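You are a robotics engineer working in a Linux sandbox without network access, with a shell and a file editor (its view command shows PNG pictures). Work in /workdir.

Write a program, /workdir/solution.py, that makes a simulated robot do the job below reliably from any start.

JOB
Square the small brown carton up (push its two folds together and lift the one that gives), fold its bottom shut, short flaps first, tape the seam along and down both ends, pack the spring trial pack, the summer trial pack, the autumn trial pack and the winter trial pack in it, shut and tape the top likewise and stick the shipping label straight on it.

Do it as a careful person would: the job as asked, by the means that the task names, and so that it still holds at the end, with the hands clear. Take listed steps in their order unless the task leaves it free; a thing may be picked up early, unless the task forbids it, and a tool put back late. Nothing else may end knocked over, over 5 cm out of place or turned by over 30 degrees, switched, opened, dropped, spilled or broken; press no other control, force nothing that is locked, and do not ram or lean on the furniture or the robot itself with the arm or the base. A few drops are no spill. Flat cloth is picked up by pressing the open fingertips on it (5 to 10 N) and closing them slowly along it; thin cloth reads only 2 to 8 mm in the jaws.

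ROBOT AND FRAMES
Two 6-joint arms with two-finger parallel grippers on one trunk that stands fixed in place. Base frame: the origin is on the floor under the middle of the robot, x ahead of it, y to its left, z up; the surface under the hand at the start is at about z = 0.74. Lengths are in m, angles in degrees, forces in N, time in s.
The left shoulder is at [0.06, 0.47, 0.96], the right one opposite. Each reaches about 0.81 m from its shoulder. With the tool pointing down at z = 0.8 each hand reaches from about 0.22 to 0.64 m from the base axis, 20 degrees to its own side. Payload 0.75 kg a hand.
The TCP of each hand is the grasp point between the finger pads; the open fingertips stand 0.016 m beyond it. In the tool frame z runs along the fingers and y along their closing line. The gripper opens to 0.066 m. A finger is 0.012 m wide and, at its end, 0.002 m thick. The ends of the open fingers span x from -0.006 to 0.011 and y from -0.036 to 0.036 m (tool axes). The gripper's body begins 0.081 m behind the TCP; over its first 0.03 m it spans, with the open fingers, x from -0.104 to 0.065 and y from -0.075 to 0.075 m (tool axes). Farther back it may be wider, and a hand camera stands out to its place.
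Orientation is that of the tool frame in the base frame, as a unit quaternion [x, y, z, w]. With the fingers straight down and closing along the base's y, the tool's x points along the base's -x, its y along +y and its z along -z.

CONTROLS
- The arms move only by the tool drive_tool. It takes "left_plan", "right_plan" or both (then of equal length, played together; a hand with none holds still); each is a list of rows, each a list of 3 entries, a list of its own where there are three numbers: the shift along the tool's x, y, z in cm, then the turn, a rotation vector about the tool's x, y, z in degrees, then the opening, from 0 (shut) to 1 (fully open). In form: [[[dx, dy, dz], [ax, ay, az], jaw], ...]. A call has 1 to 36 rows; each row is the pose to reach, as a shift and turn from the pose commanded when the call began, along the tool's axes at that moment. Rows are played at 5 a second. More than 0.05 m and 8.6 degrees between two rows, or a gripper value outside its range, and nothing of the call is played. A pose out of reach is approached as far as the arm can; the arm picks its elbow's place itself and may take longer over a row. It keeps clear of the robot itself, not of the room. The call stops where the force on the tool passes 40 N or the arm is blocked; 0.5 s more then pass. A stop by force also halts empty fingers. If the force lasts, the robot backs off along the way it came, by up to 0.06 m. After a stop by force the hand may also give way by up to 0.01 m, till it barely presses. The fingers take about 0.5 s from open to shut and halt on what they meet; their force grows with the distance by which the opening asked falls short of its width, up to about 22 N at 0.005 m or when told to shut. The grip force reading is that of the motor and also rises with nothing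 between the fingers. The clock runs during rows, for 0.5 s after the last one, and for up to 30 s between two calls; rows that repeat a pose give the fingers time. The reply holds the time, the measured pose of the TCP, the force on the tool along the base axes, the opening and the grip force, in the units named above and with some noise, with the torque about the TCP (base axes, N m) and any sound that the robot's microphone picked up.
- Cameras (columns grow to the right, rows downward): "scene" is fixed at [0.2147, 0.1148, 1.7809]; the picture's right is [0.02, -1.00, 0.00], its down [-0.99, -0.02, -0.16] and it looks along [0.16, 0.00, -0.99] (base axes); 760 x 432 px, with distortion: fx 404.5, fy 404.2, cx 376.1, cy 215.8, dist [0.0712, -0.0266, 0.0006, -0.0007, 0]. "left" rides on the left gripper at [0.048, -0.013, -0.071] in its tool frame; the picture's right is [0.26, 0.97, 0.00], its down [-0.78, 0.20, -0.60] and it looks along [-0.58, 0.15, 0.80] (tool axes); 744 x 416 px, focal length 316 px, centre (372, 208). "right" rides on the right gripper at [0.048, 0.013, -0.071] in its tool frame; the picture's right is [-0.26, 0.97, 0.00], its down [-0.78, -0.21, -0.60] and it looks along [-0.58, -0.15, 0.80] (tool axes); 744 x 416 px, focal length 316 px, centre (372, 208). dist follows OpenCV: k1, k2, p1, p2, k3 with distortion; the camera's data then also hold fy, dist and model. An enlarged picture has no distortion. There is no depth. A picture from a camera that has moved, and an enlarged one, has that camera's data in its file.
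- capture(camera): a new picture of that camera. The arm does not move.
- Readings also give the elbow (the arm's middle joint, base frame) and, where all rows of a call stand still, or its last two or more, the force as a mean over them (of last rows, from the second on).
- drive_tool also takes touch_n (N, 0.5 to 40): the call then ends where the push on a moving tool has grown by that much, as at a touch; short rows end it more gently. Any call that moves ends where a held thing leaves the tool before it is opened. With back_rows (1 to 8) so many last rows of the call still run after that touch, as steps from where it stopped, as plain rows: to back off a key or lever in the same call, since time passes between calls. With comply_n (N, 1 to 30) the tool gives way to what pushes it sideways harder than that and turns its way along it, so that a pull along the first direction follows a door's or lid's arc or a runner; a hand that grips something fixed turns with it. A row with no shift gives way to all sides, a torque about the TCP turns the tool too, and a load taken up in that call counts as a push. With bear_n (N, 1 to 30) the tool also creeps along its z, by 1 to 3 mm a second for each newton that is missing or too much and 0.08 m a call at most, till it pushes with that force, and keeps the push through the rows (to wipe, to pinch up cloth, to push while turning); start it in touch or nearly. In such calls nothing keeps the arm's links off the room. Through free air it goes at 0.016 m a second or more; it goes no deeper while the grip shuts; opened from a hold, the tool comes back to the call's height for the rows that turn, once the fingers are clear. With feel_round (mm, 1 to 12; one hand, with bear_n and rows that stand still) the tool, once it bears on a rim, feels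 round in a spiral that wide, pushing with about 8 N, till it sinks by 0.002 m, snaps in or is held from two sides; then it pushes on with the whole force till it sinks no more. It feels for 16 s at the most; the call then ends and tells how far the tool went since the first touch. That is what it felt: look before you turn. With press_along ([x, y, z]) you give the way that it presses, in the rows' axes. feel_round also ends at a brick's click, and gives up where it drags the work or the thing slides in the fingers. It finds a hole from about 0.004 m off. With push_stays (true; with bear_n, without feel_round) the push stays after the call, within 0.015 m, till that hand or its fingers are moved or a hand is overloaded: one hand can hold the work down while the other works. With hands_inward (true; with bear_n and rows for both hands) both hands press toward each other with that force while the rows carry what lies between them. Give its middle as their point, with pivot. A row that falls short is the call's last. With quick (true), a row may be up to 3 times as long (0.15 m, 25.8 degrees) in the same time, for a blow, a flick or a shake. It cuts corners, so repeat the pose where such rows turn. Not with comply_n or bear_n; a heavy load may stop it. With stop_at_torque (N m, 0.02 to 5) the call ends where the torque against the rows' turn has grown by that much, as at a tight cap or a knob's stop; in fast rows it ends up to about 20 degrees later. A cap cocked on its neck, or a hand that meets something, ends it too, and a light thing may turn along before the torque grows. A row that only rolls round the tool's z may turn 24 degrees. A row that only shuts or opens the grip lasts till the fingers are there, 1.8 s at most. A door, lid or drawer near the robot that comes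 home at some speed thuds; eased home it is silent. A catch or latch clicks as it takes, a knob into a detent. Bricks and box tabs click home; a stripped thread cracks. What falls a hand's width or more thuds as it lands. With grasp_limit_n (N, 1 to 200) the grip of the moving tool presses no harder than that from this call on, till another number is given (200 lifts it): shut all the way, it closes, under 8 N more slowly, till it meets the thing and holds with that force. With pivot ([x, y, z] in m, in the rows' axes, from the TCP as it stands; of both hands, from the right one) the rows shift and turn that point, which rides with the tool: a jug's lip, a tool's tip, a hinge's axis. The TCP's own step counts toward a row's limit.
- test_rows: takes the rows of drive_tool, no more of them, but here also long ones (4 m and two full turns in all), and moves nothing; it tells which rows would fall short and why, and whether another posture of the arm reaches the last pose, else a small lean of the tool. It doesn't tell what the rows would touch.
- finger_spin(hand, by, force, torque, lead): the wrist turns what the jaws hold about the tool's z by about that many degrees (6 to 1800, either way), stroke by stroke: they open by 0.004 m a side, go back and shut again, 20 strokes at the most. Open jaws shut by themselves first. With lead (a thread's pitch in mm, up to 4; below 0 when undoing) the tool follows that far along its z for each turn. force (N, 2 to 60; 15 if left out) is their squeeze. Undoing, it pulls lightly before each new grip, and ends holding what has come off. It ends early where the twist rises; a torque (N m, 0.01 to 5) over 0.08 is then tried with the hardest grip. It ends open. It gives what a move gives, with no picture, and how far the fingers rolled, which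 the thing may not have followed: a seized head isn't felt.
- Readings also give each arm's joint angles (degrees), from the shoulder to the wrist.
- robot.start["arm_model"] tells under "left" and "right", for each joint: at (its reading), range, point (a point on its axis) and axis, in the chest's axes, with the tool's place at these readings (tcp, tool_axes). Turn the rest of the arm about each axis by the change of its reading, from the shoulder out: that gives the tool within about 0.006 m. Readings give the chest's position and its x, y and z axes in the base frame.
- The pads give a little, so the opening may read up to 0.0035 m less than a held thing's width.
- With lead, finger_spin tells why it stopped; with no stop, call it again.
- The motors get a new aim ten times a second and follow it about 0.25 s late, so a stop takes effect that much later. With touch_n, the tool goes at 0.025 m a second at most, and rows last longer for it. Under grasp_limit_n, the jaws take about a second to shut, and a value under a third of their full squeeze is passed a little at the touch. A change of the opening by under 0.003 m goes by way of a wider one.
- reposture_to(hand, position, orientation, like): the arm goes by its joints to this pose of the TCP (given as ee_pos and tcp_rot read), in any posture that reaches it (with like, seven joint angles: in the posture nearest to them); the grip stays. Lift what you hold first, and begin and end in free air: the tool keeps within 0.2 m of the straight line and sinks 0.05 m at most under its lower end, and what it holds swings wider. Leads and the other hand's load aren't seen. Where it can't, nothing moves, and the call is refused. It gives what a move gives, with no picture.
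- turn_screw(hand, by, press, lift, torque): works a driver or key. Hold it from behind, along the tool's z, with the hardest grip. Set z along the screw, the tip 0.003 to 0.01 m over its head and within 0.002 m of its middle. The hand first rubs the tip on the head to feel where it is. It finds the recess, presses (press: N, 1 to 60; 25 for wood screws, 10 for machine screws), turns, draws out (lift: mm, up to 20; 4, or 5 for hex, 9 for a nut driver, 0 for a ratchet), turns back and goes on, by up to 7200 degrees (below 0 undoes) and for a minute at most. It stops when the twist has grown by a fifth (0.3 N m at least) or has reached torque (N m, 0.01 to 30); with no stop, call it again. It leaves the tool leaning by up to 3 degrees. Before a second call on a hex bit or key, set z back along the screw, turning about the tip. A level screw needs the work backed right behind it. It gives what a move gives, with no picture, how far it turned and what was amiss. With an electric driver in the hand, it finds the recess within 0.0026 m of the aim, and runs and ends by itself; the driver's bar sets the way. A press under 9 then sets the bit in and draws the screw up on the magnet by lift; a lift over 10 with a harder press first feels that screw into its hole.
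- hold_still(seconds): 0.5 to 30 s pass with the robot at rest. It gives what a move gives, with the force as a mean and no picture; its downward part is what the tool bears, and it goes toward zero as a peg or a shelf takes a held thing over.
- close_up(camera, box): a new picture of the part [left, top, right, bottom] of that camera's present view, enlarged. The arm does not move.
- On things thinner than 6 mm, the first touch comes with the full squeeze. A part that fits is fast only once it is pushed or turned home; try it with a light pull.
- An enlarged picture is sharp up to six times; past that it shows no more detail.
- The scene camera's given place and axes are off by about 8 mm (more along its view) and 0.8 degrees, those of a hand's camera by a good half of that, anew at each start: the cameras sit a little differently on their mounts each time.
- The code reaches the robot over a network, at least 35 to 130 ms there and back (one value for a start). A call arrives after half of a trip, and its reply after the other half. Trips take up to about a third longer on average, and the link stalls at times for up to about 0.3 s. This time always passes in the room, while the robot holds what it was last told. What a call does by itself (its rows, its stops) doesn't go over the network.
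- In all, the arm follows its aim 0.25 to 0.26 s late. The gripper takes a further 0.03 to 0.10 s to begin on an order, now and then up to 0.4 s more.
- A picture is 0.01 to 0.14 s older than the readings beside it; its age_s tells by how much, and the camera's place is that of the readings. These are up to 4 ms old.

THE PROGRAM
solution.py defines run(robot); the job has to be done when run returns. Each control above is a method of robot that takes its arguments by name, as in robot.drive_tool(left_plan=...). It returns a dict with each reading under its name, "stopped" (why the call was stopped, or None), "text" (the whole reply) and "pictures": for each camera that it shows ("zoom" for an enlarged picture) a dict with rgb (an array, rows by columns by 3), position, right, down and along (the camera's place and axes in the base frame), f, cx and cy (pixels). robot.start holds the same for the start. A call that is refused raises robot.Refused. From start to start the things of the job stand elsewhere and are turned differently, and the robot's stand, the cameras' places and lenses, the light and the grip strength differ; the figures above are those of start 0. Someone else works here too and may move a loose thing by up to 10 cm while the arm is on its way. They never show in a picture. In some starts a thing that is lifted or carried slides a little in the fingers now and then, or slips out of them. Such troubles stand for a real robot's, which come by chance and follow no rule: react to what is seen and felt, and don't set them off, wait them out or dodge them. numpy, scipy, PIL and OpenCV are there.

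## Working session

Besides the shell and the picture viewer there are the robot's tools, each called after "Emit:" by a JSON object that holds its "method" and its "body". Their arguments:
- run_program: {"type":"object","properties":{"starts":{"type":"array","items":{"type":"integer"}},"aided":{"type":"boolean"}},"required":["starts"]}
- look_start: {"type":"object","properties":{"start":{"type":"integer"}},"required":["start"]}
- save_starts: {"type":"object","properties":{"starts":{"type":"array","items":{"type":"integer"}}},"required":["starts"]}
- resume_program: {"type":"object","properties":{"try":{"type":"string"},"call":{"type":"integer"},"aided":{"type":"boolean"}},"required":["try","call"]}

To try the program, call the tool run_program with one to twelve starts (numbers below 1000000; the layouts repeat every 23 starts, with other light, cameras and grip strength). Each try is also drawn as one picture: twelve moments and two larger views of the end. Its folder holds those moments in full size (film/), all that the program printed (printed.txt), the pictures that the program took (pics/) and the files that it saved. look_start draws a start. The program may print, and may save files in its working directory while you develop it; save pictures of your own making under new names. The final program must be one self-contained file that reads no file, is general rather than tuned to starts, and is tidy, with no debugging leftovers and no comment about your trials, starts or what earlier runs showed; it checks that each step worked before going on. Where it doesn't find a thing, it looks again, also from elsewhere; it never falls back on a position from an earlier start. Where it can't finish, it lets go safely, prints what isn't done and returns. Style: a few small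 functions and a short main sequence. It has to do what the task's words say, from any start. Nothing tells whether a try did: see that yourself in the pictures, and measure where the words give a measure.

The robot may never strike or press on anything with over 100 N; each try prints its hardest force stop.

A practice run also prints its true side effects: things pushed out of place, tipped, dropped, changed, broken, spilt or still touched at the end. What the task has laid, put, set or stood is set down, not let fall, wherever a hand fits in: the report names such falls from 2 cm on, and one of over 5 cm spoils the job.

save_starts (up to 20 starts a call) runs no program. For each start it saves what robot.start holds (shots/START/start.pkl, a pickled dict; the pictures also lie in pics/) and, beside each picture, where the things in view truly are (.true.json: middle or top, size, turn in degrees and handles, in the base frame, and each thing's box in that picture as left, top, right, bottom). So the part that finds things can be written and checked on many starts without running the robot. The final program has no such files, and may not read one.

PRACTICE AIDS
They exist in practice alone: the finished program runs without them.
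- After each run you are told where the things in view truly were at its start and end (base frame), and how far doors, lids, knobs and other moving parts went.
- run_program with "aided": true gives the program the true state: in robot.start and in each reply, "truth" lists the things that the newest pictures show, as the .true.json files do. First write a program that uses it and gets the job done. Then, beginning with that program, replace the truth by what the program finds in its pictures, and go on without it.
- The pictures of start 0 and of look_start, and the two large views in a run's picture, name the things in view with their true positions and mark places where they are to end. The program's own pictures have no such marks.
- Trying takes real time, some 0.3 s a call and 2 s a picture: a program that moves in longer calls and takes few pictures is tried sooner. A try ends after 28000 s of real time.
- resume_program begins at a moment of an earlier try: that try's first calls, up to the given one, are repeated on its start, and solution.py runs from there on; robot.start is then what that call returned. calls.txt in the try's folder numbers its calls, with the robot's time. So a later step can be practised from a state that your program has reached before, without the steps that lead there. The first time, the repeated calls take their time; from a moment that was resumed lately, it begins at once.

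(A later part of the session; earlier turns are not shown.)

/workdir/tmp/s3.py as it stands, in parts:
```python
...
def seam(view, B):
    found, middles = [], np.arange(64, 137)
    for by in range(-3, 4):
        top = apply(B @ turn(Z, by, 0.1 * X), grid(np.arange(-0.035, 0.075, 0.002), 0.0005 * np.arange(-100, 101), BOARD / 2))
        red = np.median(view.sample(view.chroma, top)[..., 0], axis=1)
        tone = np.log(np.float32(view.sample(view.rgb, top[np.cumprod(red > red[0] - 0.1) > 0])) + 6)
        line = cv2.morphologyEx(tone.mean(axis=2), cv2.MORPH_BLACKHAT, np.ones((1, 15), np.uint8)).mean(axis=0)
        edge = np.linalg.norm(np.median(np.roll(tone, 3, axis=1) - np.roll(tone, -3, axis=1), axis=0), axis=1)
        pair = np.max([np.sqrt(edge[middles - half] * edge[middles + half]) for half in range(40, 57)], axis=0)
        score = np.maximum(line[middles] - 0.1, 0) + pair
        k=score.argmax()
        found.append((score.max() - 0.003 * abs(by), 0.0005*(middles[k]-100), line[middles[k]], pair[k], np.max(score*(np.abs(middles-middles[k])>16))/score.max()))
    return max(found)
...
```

```bash
cd /workdir; sed -i 's/axis=0), axis=1)$/axis=0), axis=1).clip(0, 0.25)/' tmp/s3.py; python3 tmp/s3.py; cat tmp/ed.py; cat src/dev.py; cat src/aided.py
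```

```text
385
bare 218 [[-50.   -50.    -1.     5.     6.5 ]
 [-16.   -10.33  -0.5    5.     8.5 ]
 [  0.41   0.5    1.     2.05   2.11]
 [  0.     0.     0.01   0.02   0.02]
 [  0.01   0.02   0.06   0.35   0.58]]
taped [[-50.   -50.    -4.     5.5    5.5 ]
 [-14.5   -3.68   1.     4.34   5.5 ]
 [  0.     0.     0.     0.01   0.02]
 [  0.07   0.11   0.22   0.25   0.25]
 [  0.07   0.09   0.18   0.69   0.84]]
098_start262/data/0251_h [-13.5  -13.5    1.85   0.01   0.04]
098_start262/data/0268_h [-16.   -16.     2.06   0.01   0.03]
098_start262/data/0270_h [-16.   -16.     2.06   0.01   0.03]
099_start269/data/0255_h [-10.5  -10.5    1.38   0.01   0.05]
099_start269/data/0257_h [-10.5  -10.5    1.41   0.     0.05]
100_start268/data/0499_h [-50.     5.5    0.     0.07   0.83]
100_start268/data/0502_h [-50.   -10.5    0.     0.08   0.76]
100_start268/data/0535_h [-50.     3.5    0.     0.09   0.82]
100_start268/data/0538_h [-50.   -14.5    0.     0.08   0.84]
old bad 109
class Ed:
    def __init__(s,name): s.f='/workdir/src/%s.py'%name; s.s=open(s.f).read()
    def sub(s,a,b):
        assert s.s.count(a)==1,(s.s.count(a),a)
        s.s=s.s.replace(a,b); return s
    def cut(s,a,b,new):
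        assert s.s.count(a)==1,(s.s.count(a),a)
        i=s.s.index(a); j=s.s.index(b,i) if b else len(s.s)
        s.s=s.s[:i]+new+s.s[j:]; return s
    def save(s): open(s.f,'w').write(s.s)


# ================= development only
import pickle, time, os, sys, json, copy, glob
np.set_printoptions(precision=4, suppress=True, linewidth=200)
LOG=open('log.txt','a') if os.path.basename(os.path.dirname(os.getcwd()))=='runs' else sys.stdout
def log(*a):
    print(*a,file=LOG); LOG.flush()
def print(*a,**k):
    import builtins; builtins.print(*a,**k)
    if not k and LOG is not sys.stdout: log('PRINT',*a)
class Spy:
    def __init__(s,robot):
        s.g=None; s.eye=None; s.r=robot; s.start=robot.start; s.Refused=robot.Refused; s.n=0; s.truth={}; s.now={}; s.note(robot.start)
    def note(s,r):
        if 'truth' in r:
            s.now={t['name'].replace('small brown carton','C').strip():t for t in r['truth']}
            s.truth.update(s.now)
    def __getattr__(s,name):
        f=getattr(s.r,name)
        def call(**kw):
            if s.g is not None and s.n: snap(s.g,str(s.n))
            r=f(**kw); s.n+=1; s.note(r)
            lines=[l for l in r['text'].split('\n') if not l.strip().startswith(('clock','left_','right_','chest','left j','right j','stops so far')) and l.strip() and 'times; it has' not in l and not (l.startswith('heard: rip') and 'snap' not in l)]
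            if (r.get('stopped') and 'as much as was asked' not in r['stopped']) or (not r.get('stopped') and lines and name not in('capture','close_up')): log('  #%d %s:'%(s.n,name),str(r.get('stopped') or '')[:90],'|',' / '.join(l[:200] for l in lines if l not in str(r.get('stopped')) and str(r.get('stopped')) not in l))
            if name in('capture','close_up') and s.eye is not None:
                pic=dict(r['pictures']['zoom' if name=='close_up' else kw['camera']]); pic['rgb']=cv2.imencode('.png',pic['rgb'],[cv2.IMWRITE_PNG_COMPRESSION,1])[1]
                fr=sys._getframe(1); tags=[]
                while fr and len(tags)<1:
                    if fr.f_code.co_name not in('look','view','hand_view','find','area','search','from_above','<lambda>'): tags.append(fr.f_code.co_name)
                    fr=fr.f_back
                os.makedirs('data',exist_ok=True)
                pickle.dump(dict(tag=tags[0],camera=kw['camera'],pic=pic,now=s.now,truth=dict(s.truth),last={a:b for a,b in s.g.last.items() if a not in('pictures','truth')},bias=s.g.bias,eye=eye_state(s.eye)),open('data/%04d_%s_%s.pkl'%(s.n,tags[0],kw['camera'] if name=='capture' or kw['camera']!='scene' else 'zoom'),'wb'))
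            return r
        return call
Rig.warn=lambda s,side,worst,B,q: worst<0 and log('  LIMIT',side,round(worst,1),B[:3,3],q.round(0))
def eye_state(e):
    d={k:v for k,v in e.__dict__.items() if k!='rig'}
    if 'whole' in d: d['whole']={k:v for k,v in d['whole'].__dict__.items() if k not in('rgb','light','chroma','hidden')}
    return d
def show(g,h,tag=''):
    P=g.pose(h); A=g.aim[h]
    log(tag,h[0],'#%d t%.0f'%(g.robot.n,g.last['clock']),'p',P[:3,3],'e',((P-A)[:3,3]*1000).round(0),rotvec(P@inv(A)).round(1),'F',g.force(h),'M',g.last[h+'_moment'],'w',g.width(h),'q',g.angles(h).round(0))
def snap(g,name):
    os.makedirs('ck',exist_ok=True)
    d={k:v for k,v in g.__dict__.items() if k!='robot'}
    d['last']={k:v for k,v in d['last'].items() if k!='pictures'}; d['aim']=g.aim
    pickle.dump((d,eye_state(g.robot.eye) if g.robot.eye else None,g.robot.n,g.robot.truth),open('ck/%s.pkl'%name,'wb'))
def begin(robot,run=None,name=None):
    spy=Spy(robot)
    if run is None:
        g=Rig(spy); eye=Seen(g); g.k=0; g.task=''
    else:
        d,e,n,truth=pickle.load(open(sorted(glob.glob('/workdir/runs/%s*/ck/%s.pkl'%(run,name)),key=len)[0],'rb')); d.pop('aim'); g=Rig.__new__(Rig); g.__dict__.update(d); g.robot=spy; spy.n=n; spy.truth={**truth,**spy.truth}
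        eye=Seen.__new__(Seen); eye.__dict__.update(e); eye.rig=g; w=View.__new__(View); w.__dict__.update(e['whole']); eye.whole=w
        log('resumed at',n,'clock',g.last['clock'],robot.start.get('clock'))
    spy.g=g; spy.eye=eye; return g,eye
def CF(g):
    t=g.robot.truth
    if 'C' in g.robot.now or 'C inside' not in g.robot.now:
        c=t['C']; return shift(c['centre'][0],c['centre'][1],0.74)@turn(Z,c['yaw'])
    c=t['C inside']; return shift(c['top'][0],c['top'][1],0.74)@turn(Z,c['yaw'])@shift(0,0.045,0)
def twall(g):
    t=g.robot.now
    for k in('C left wall','C right wall'):
        if k in t: return t[k]['now']
    if 'C back wall' in t: return 180-t['C back wall']['now']
    return g.robot.truth['C left wall']['now']
def BF(g):
    t=g.robot.now
    if 'C' in t:
        c=t['C']; up=c['centre'][2]>0.83; a=twall(g)
        return place(c['centre'][0],c['centre'][1],c['yaw'],0.917 if up else 0.845)@shift(0.075*cosd(a),0.0768*sind(a) if up else -0.0768*sind(a),0)
    t=t.get('C inside') or g.robot.truth['C inside']
    return place(t['top'][0],t['top'][1],t['yaw'],0.917 if t['top'][2]>0.88 else 0.845)
def tflaps(g):
    up=BF(g)[2,3]>0.88; w='bottom' if up else 'top'
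    return [round(g.robot.truth.get('C %s %s flap'%(n,w),{}).get('now',0)) for n in ('front' if up else 'back','back' if up else 'front','left','right')]
def TP(g,name):
    t=g.robot.truth[name]; return place(t['centre'][0],t['centre'][1],t['yaw'])
def GF(g):
    t=g.robot.truth['red tape gun']; return place(t['centre'][0],t['centre'][1],t['yaw'],0.769)@shift(0.036,0.008,0)
def gun_true(g):
    t=g.robot.truth['red tape gun']; c=np.array(t['centre']); d=np.array(t['handles'][0])-c
    y=(g.pose('right')@inv(holding(45)))[:3,1]
    A=tool(c,d,y=y); R=tool([-0.036,-0.008,0],[-0.0943,-0.0167,0],y=Y)
    return A@inv(R)
def dump(g,*keys):
    for k,v in sorted(g.robot.now.items()):
        if k.startswith(keys or 'C'): log('   ',k,{a:b for a,b in v.items() if a not in('name','box','moves','shut_open','handles','size')})
def variant(options):
    import fcntl
    with open('/workdir/tmp/counter','a+') as f:
        fcntl.flock(f,fcntl.LOCK_EX); f.seek(0); n=len(f.read()); f.write('x')
    v=options[n%len(options)]; log('VARIANT',v,time.strftime('%H:%M:%S')); return v
class Dry:
    """kinematic stand-in for the robot"""
    Refused=Exception; n=0
    def __init__(s,aim=None,q=None):
        s.aim=aim or {h:finger([0.27,-0.43*mirror(h),1.02],0,10) for h in SIDES}; s.q=q or {h:joints(h,s.aim[h],np.array([0,0,90,0,60,0.])) for h in SIDES}
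        s.w={h:0.066 for h in SIDES}; s.t=0; s.verbose=False; s.start=s.reply()
    def reply(s):
        r={'clock':s.t,'text':'','stopped':None,'pictures':{}}
        for h in SIDES:
            r.update({h+'_ee_pos':s.aim[h][:3,3].tolist(),h+'_tcp_rot':Rotation.from_matrix(s.aim[h][:3,:3]).as_quat().tolist(),h+'_joint angles':np.insert(s.q[h],2,0).tolist(),h+'_gripper_width':s.w[h],h+'_ft_force':[0,0,0],h+'_moment':[0,0,0]})
        return r
    def drive_tool(s,**kw):
        out=''
        for h in SIDES:
            rows=kw.get(h+'_plan')
            if not rows: continue
            n=len(rows)
            A=s.aim[h]; worst=99; fast=0; low=99
            for d,a,j in rows:
                T=A@twist([*(np.array(d)/100),*a]); q=joints(h,T,s.q[h]); worst=min(worst,margin(q))
                if q is not None: fast=max(fast,np.abs(q-s.q[h]).max()); s.q[h]=q; low=min(low,q[2])
            s.aim[h]=T; s.w[h]=j*JAW
            out+=' %s m%.0f f%.0f e%.0f %s'%(h[0],worst,fast,low,s.q[h].round(0).astype(int))
        s.t+=n/5+0.5; print('  dry t%.0f'%s.t,out); return s.reply()
    def reposture_to(s,hand,position,orientation,like):
        T=shift(position); T[:3,:3]=Rotation.from_quat(orientation).as_matrix(); s.aim[hand]=T; s.q[hand]=joints(hand,T,np.delete(like,2)); print('  repose',hand,s.q[hand].round(0)); return s.reply()
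    def capture(s,**k): return s.reply()
    close_up=hold_still=capture
def dry(): return Rig(Dry())
def diff(A,B,period=360): return '(%.0f %.0f %.1f)'%(*(1000*(A-B)[:2,3]),wrap(heading(A[:3,0])-heading(B[:3,0]),period))
def safe(f):
    def h(*a,**k):
        try: f(*a,**k)
        except (KeyError,IndexError) as e: log('   (no truth)',repr(e))
    return h
def at3(T): return '%.3f %.3f %.0f'%tuple(numbers(T))
class Seen(Eye):
    """the real eye, with its answers logged beside the truth"""
    def watch(s,f,report,*a,**k):
        t=time.process_time()
        try: r=f(s,*a,**k)
        except Failed:
            log('  NOT SEEN',f.__name__,'#%d'%s.rig.robot.n,'match %.2f'%getattr(s,'match',0)); raise
        if not s.rig.robot.truth: report=lambda g,r: ' '.join([str(x) for x in a if isinstance(x,str)]+[at3(x) if np.shape(x)==(4,4) else str(np.round(x,3 if np.abs(x).max()<1 else 0)) if not isinstance(x,(bool,np.bool_)) else str(x) for x in (r if isinstance(r,tuple) else (r,))])
        safe(lambda: log('  %s #%d'%(f.__name__,s.rig.robot.n),report(s.rig,r),'m%.2f'%getattr(s,'match',0),'%.1fs'%(time.process_time()-t)))(); return r
    def tube(s,**k): return s.watch(Eye.tube,lambda g,r:'%s a%.0f true a%.0f err %s'%(at3(r[0]),r[1],twall(g),diff(r[0],CF(g))),**k)
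    def box(s,*a): return s.watch(Eye.box,lambda g,r:'%s %s f%s true %s w%.0f t%s err %s'%(a[0],at3(r[0]),np.round(r[1]).astype(int),tflaps(g),twall(g),g.robot.now.get('C',{}).get('tilt'),diff(r[0],BF(g))),*a)
    def pack(s,n): return s.watch(Eye.pack,lambda g,r:'%s %s %s err %s tilt %s'%(n,at3(r[0]),'' if (r[1]==PACK).all() else r[1],diff(r[0],TP(g,n+' trial pack'),180),g.robot.truth[n+' trial pack']['tilt']),n)
    def gun(s): return s.watch(Eye.gun,lambda g,r:'%s err %s'%(at3(r),diff(r,GF(g))))
    def held_gun(s,G,B): return s.watch(Eye.held_gun,lambda g,r:'swing %.1f lat %.0f true %.0f tilt %.0f'%(r[1],1000*apply(inv(B)@r[0],ROLLER)[1],1000*apply(inv(BF(g))@gun_true(g),ROLLER)[1],np.degrees(r[0][2,2])),G,B)
    def label(s): return s.watch(Eye.label,lambda g,r:'%s err %s'%(at3(r),diff(r,TP(g,'shipping label')@turn(Z,90),180)))
    def in_carton(s,n): return s.watch(Eye.in_carton,lambda g,r:'%s %s at %s tilt %s'%(n,r,apply(inv(BF(g)),g.robot.truth[n+' trial pack']['centre']).round(3),g.robot.truth[n+' trial pack']['tilt']),n)
    def find_edge(s):
        Eye.find_edge(s); log('  edge %.3f'%s.edge,'cam',s.whole.camera[:3,3],'rest',s.rig.rest['right'][:2,3])
    def trim_wrist(s,side):
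        Eye.trim_wrist(s,side); log('  bias',side,s.rig.bias[side].round(1))
    @safe
    def note(s,tag,gun=None):
        g=s.rig; t=g.robot.truth
        if not NOTES or not t: return
        F=[g.force(h).round(0).astype(int) for h in SIDES]
        if tag=='grasp': s.view(gun_shape(GF(g)),0.05); log('    grasp',apply(inv(GF(g)),g.pose('right')[:3,3])-HANDLE,g.width('right')); return
        if not isinstance(tag,str): s.view(tube_shape(*s.lying),0.06); log('   ',tag,'#%d'%g.robot.n,round(twall(g)),at3(CF(g)),*F); return
        s.view(block(s.standing,[0.24,0.2,0]),0.06); B=BF(g); x=''
        if gun: G=inv(B)@gun_true(g); x='roller %s phi %.0f read %s'%(apply(G,ROLLER).round(3),heading([-G[2,0],-G[0,0]]),gun.now().round(3))
        elif 'label' in g.task:
            l=t['shipping label']; x='label %s %s %s'%(apply(inv(B),l['centre']).round(3),round(wrap(l['yaw']+90-heading(B[:3,0]))),l['tilt'])
        log('   ',tag,'#%d'%g.robot.n,at3(B),tflaps(g),*F,x)
NOTES=1
def roller_note(s,p=None,error=None):
    g=s.rig; x=''; mm=lambda v:re.sub(' +',' ',str((1000*np.array(v)).round().astype(int)))
    rip='rip' in re.findall(r'\w+',g.last['text'])
    if NOTES<2 and not rip: return
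    if NOTES>2 and g.robot.truth:
        g.robot.eye.view(block(s.B,[0.24,0.2,0]),0.06); G=inv(BF(g))@gun_true(g); x='true %s phi %.0f'%(mm(apply(G,ROLLER)),heading([-G[2,0],-G[0,0]]))
    log('   #%d'%g.robot.n,*(('want',mm(p),'err',mm(error)) if p is not None else ()),'read',mm(s.now()),x,'F',(s.B[:3,:3].T@g.force('right')).round().astype(int),'RIP' if rip else '')
Roller.note=roller_note
def job(robot,run=None,ck=None,stop=None,tries=4,notes=1,skip=()):
    global NOTES; NOTES=notes
    g,eye=begin(robot,run,ck)
    for k,(what,step,*a) in list(enumerate(STEPS))[g.k:stop]:
        if k in skip: continue
        g.task=what; g.k=k; snap(g,'s%d'%k); log('==',k,what,'call',g.robot.n,'t',g.last['clock'])
        try: persist(g,eye,step,*a,tries=tries)
        except (Failed,robot.Refused) as e: log('GAVE UP',what,e); return g,eye
    g.k=k+1; snap(g,'s%d'%(k+1)); log('FINISHED call',g.robot.n,'t',g.last['clock']); return g,eye
def guarded(f):
    import traceback
    try: f()
    except Exception as e: log('CRASH',repr(e)[:300],' < '.join('%s:%d'%(t.name,t.lineno) for t in traceback.extract_tb(e.__traceback__)[::-1][:8]))
```

```bash
cd /workdir; python3 tmp/w3.py 100 | cut -c1-170; cat tmp/s1.py
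```

```text
239 
  bottom
     #299 R ..r.r..r.(u114 F6) T r.rr.r.r.r.r.r.r.rr.r L rr.......s l#####################........... r###########################.....
241 
  bottom
     #268 R ..r.r..r.(u111 F5) T r.r.rr.r.r.r.r.r.rr.r L r......r.s !tape gun has slippe
     #431 R ..r.r..r.(u112 F7) T r.r.rr.r.r.r.r.rr.r.r L rr.......s l############################.... r############################....
242 
  bottom
     #285 R .........(u107 F3).........(u108 F3).........(u109 F2) T r.rr.r.r.r..rr.rr.r.r L r.....r..s l############################.... r####...........................
     #529 R .........(u109 F4).........(u109 F4).........(u110 F4) T .......... !tape does not stick
     #702 R .........(u107 F3).........(u106 F3).........(u103 F2) T .......... !tape does not stick
     #866 R .........(u105 F3).........(u103 F2).........(u99 F2) T .......... !tape does not stick
255 
  bottom
     #287 R ...r.r..r(u112 F7) T r.rr.r.rr..rr.r.r.r.r L r.....r..s l############################.... r########################........
267 
  bottom
     #281 R ..r......(u107 F3)s.........(u107 F2).........(u108 F3) T .r.rr.rr.r.r.r.r.r.rr L r.r.r..r.s !se is out of reach

     #523 R .........(u106 F4).........(u106 F4)+s.........(u107 F3) T .......... !tape does not stick
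     #701 R .........(u105 F3).........(u106 F3).........(u107 F3) T .......... !tape does not stick
     #866 R .........(u106 F3).........(u106 F3).........(u106 F3) T .......... !tape does not stick
268 
  bottom
     #272 R .........(u109 F4)..r......(u110 F4)s...rr..r.(u112 F7) T r.r.rr.r.r.r.r.rr.r.r L rr...r..rs !tape gun has slippe
     #512 R .........(u109 F6) !tape gun has slippe !tape gun does not s !tape gun does not s !tape gun does not s
270 
  bottom
     #268 R ..r......(u109 F2).........(u109 F3).........(u111 F3)s T r.rr.r.r.rr..rr.r.r.r L r.....r..s l###########################..... r#######.............#######...
     #504 R .........(u108 F3).........(u109 F2)...r.....(u110 F3)s T r.rr.r.r.r.r.r.r.rr.r L r.....r..s l..#########################..... r#######.............#######...
     #738 R ..r......(u109 F3)s..r......(u110 F1).........(u109 F2) T r.rr.r.r.r.r.rr.r.r.r L r.....r..s l.##########################..... r#######..............######...
     #982 R ..r......(u109 F4)s.........(u109 F3).........(u108 F4) T r.rr.r.r.r.r.r.rr.r.r L r.....r..s l..#########################..... r#######.............#######...
272 
  bottom
     #270 R ..r......(u110 F2)....r....(u111 F2)s...rr...r(u111 F4) T r.rr.r.r.r.rr..r.rr.r L rr...r.r.s l###########################..... r#############################.
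273 
  bottom !tape gun has slippe
     #279 R ..r......(u109 F4)s..r......(u109 F3).........(u111 F4) T r.rr.r.r.r.r.r.rr.r.r L r.....r..s !tape gun has slippe !tape gun is not see !tape gun is not see !t
274 
  bottom
     #269 R ..r......(u109 F3)....r....(u110 F3)s...rr....(u111 F5) T r.rr.r.r.r.r.r.rr.r.r L r......r.s l########################........ r###########################...
exec(open('/workdir/tmp/lib.py').read())
ims=[]; picks=0
for r in sorted(glob.glob('runs/0[6-9]*_*')+glob.glob('runs/1*_*')):
    try: L=open(r+'/log.txt').read().split('\n')
    except: continue
    for i,l in enumerate(L):
        if 'tape gun has slipped' in l and l.startswith('PRINT'):
            st=[x for x in L[max(0,i-4):i] if 'held thing' in x]; 
            if not st: continue
            n=int(re.search(r'#(\d+)',st[-1]).group(1))
            try: last=pickle.load(open(r+'/ck/%d.pkl'%n,'rb'))[0]['last']; prev=pickle.load(open(r+'/ck/%d.pkl'%(n-1),'rb'))[0]['last']
            except: continue
            fs=[f for f in sorted(glob.glob(r+'/data/*_gun_scene*')) if int(os.path.basename(f)[:4])>n]
            t=''
            if fs:
                d=load(fs[0]); g=d['now'].get('red tape gun'); t=g and (g['centre'],g['yaw'],g['tilt'])
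                im=d['pic']['rgb']; v=View(d['pic'],tint=(0,1)); c=v.project([0.5,-0.42,0.77]).astype(int)
                im=cv2.resize(cv2.getRectSubPix(im,(200,150),(float(c[0]),float(c[1]))),None,fx=2,fy=2); cv2.putText(im,r[5:8]+' '+r[14:]+' #%d'%n,(4,20),0,.7,(255,255,0),2); ims.append(im)
            print(r[5:],n,re.search(r'row \d+',st[-1]).group(0),'p',last['right_ee_pos'],'w',prev['right_gripper_width'],prev['right_finger_force'],t)
montage(ims,4,380)
```

```bash
cd /workdir; python3 tmp/s1.py; cat src/core.py | sed -n 1,205p
```

```text
078_start11 192 row 6 p [0.5591, -0.2695, 1.1263] w 0.0216 33.3 
089_start10 303 row 8 p [0.4032, -0.4664, 0.9288] w 0.0217 32.6 None
089_start10 346 row 11 p [0.4796, -0.4622, 1.0392] w 0.0217 33.3 
095_start237 765 row 8 p [0.3784, -0.5016, 0.9355] w 0.0217 29.0 
095_start241 731 row 17 p [0.5051, -0.4281, 1.0291] w 0.0217 24.0 
096_start233 436 row 2 p [0.4205, -0.5149, 0.8258] w 0.0 22.8 None
097_start233 394 row 2 p [0.4188, -0.5153, 0.9539] w 0.0001 25.4 None
097_start244 261 row 6 p [0.4734, -0.4779, 0.8163] w 0.0219 32.5 None
098_start264 318 row 10 p [0.3681, -0.5436, 0.8197] w 0.0217 28.3 None
099_start268 787 row 7 p [0.4478, -0.4901, 0.9563] w 0.0216 30.3 None
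099_start273 218 row 9 p [0.5074, -0.3218, 0.9733] w 0.0219 23.7 None
100_start241 379 row 16 p [0.4907, -0.4313, 1.0719] w 0.0221 24.1 None
100_start268 452 row 2 p [0.3674, -0.5286, 0.9566] w 0.0 15.4 None
100_start268 541 row 3 p [0.4734, -0.3821, 1.1028] w 0.0261 0.0 None
100_start273 218 row 10 p [0.4466, -0.465, 1.0172] w 0.0219 23.5 None
100_start273 452 row 12 p [0.503, -0.3687, 1.103] w 0.0222 24.1 ([0.502, -0.444, 0.767], 106.0, 176)
import re

import cv2
import numpy as np
from scipy.optimize import least_squares
from scipy.spatial.transform import Rotation

SIDES = ("left", "right")
TABLE = 0.74
TIP = 0.016                      # fingertips beyond the TCP
JAW = 0.066                      # widest opening
LIMITS = np.array([[-175, 175], [-104, 70], [2, 178], [-175, 175], [-105, 126], [-175, 175]], float)
UPPER, CRANK, FORE, HAND = 0.3059, 11.23, 0.3, 0.2
X, Y, Z = np.eye(3)
STIFF = np.radians([68, 320, 300, 120, 200, 1000])       # of the joints, in N m per degree
EASY = np.array([0, 0, 90, 0, 60, 0.0])


class Failed(Exception):
    """A step of the job cannot be done."""


class Stopped(Failed):
    """A move has ended early."""


class Slipped(Failed):
    """What a hand carried has left it."""


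# ---------------------------------------------------------------- geometry

def unit(v):
    v = np.asarray(v, float)
    return v / np.linalg.norm(v)


def wrap(a, period=360.0):
    return (a + period / 2) % period - period / 2


def sind(a):
    return np.sin(np.radians(a))


def cosd(a):
    return np.cos(np.radians(a))


def heading(v):
    return float(np.degrees(np.arctan2(v[1], v[0])))


def shift(*p):
    T = np.eye(4)
    T[:3, 3] = p[0] if len(p) == 1 else p
    return T


def turn(axis, angle, about=(0, 0, 0)):
    T = np.eye(4)
    T[:3, :3] = cv2.Rodrigues(unit(axis) * np.radians(angle))[0]
    T[:3, 3] = np.asarray(about, float) - T[:3, :3] @ about
    return T


def rotvec(T):
    return Rotation.from_matrix(T[:3, :3]).as_rotvec(degrees=True)


def twist(v):
    """Pose from a shift (m) and a rotation vector (degrees)."""
    T = shift(v[:3])
    T[:3, :3] = cv2.Rodrigues(np.radians(np.asarray(v[3:6], float)))[0]
    return T


def inv(T):
    return np.linalg.inv(T)


def apply(T, points):
    return np.asarray(points, float) @ T[:3, :3].T + T[:3, 3]


def tool(p, z, x=None, y=None):
    """Pose at p with its z axis along z and its x (or y) axis as near as may be to the one given."""
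    z = unit(z)
    y = unit(np.cross(z, x)) if y is None else unit(np.cross(z, np.cross(y, z)))
    T = shift(p)
    T[:3, :3] = np.column_stack([np.cross(y, z), y, z])
    return T


def finger(p, toward, lean, roll=0.0):
    """Fingertips at p, pointing down and leaning toward a heading; at no roll the hand's camera is underneath."""
    return shift(p) @ turn(Z, toward) @ turn(Y, 180 - lean) @ turn(Z, roll) @ shift(0, 0, -TIP)


def place(x, y, yaw=0.0, z=TABLE):
    return shift(x, y, z) @ turn(Z, yaw)


def numbers(T):
    return [T[0, 3], T[1, 3], heading(T[:3, 0])]


def lifted(T, height):
    return shift(0, 0, height) @ T


def close(A, B, distance, angle):
    return np.linalg.norm(A[:2, 3] - B[:2, 3]) < distance and abs(wrap(heading(A[:3, 0]) - heading(B[:3, 0]))) < angle


# -------------------------------------------------------------- kinematics

def mirror(side):
    return 1.0 if side == "right" else -1.0


def shoulder(side):
    return np.array([0.06, -0.47 * mirror(side), 0.96])


def links(side, q):
    """Frames of the elbow, the wrist and the TCP for joint angles q."""
    s = mirror(side)
    elbow = shift(shoulder(side)) @ turn(Z, s * q[0]) @ turn(Y, q[1]) @ shift(UPPER * sind(CRANK), 0, UPPER * cosd(CRANK))
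    wrist = elbow @ turn(Y, q[2] - 90) @ shift(FORE, 0, 0) @ turn(X, s * q[3]) @ turn(Y, q[4])
    return elbow, wrist, wrist @ turn(X, s * q[5]) @ shift(HAND, 0, 0) @ turn(Y, 90)


def joints(side, T, near):
    """Joint angles for the pose T that continue from the angles near; None if it is too far away."""
    s = mirror(side)
    w = T[:3, 3] - HAND * T[:3, 2] - shoulder(side)
    d = np.linalg.norm(w)
    if not 0.05 < d < UPPER + FORE - 0.002:
        return None
    yaw = heading(w)
    lean = heading([w[2], np.hypot(w[0], w[1])]) - np.degrees(np.arccos((UPPER**2 + d * d - FORE**2) / (2 * UPPER * d)))
    pitch = lean + 90 - np.degrees(np.arccos((UPPER**2 + FORE**2 - d * d) / (2 * UPPER * FORE)))
    M = turn(Y, -pitch) @ turn(Z, -yaw) @ T @ turn(Y, -90)
    a, b, c = heading([-M[2, 0], M[1, 0]]), np.degrees(np.arccos(np.clip(M[0, 0], -1, 1))), heading([M[0, 2], M[0, 1]])
    options = [np.array([s * yaw, lean - CRANK, pitch + 90 - lean + CRANK,
                         near[3] + wrap(s * a + k - near[3]), -b if k else b, near[5] + wrap(s * c + k - near[5])])
               for k in (0, 180)]
    return min(options, key=lambda q: np.abs(q - near).sum())


def posture(side, T, flipped=False):
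    """Joint angles for the pose T with the wrist bent the usual way, or the other way."""
    q = joints(side, T, np.zeros(6))
    if q is not None and (q[4] < 0) != flipped:
        q[3:] = wrap(q[3] + 180), -q[4], wrap(q[5] + 180)
    return q


def margin(q):
    """Degrees to the nearest joint limit."""
    return -99.0 if q is None else float(min((q - LIMITS[:, 0]).min(), (LIMITS[:, 1] - q).min()))


def yielding(side, q, force, point=(0, 0, 0)):
    """By how many degrees the soft joints have to be aimed off for a point of the tool to exert this force."""
    J = np.array([apply(links(side, q + d)[2], point) - apply(links(side, q)[2], point) for d in 0.01 * np.eye(6)]) / 0.01
    return np.degrees(J) @ force / STIFF


def give(side, q, force):
    """How far the aim has to lie beyond the TCP for the soft arm to exert this force."""
    return 100 * (links(side, q + yielding(side, q, force) / 100)[2] - links(side, q)[2])[:3, 3]


def biased(side, T, bias, near):
    """Where the tool is if the joints are turned by the bias from the angles that give the pose T."""
    q = joints(side, T, near)
    q = near if q is None else q
    return links(side, q + bias)[2] @ inv(links(side, q)[2]) @ T


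def between(A, B, step, angle, count=None):
    """Poses from A (left out) to B: a straight line, the fingers swinging the shortest way while they roll."""
    axis = np.cross(A[:3, 2], B[:3, 2])
    swing = heading([A[:3, 2] @ B[:3, 2], np.linalg.norm(axis)])
    axis = axis if swing > 1e-6 else X
    roll = heading((turn(axis, swing) @ A)[:3, :3].T @ B[:3, 0])
    n = count or int(max(1, np.ceil(np.linalg.norm(B[:3, 3] - A[:3, 3]) / step), np.ceil(np.hypot(swing, roll) / angle)))
    poses = []
    for t in np.arange(1, n + 1) / n:
        T = turn(axis, swing * t) @ A @ turn(Z, roll * t)
        T[:3, 3] = A[:3, 3] + t * (B[:3, 3] - A[:3, 3])
        poses.append(T)
    return poses


def follow(side, poses, q):
    """The least margin to the joint limits along the poses, and the joint angles at their end."""
    worst = 99.0
    for T in poses:
        p = joints(side, T, q)
        worst = min(worst, margin(p))
        q = q if p is None else p
    return worst, q
```

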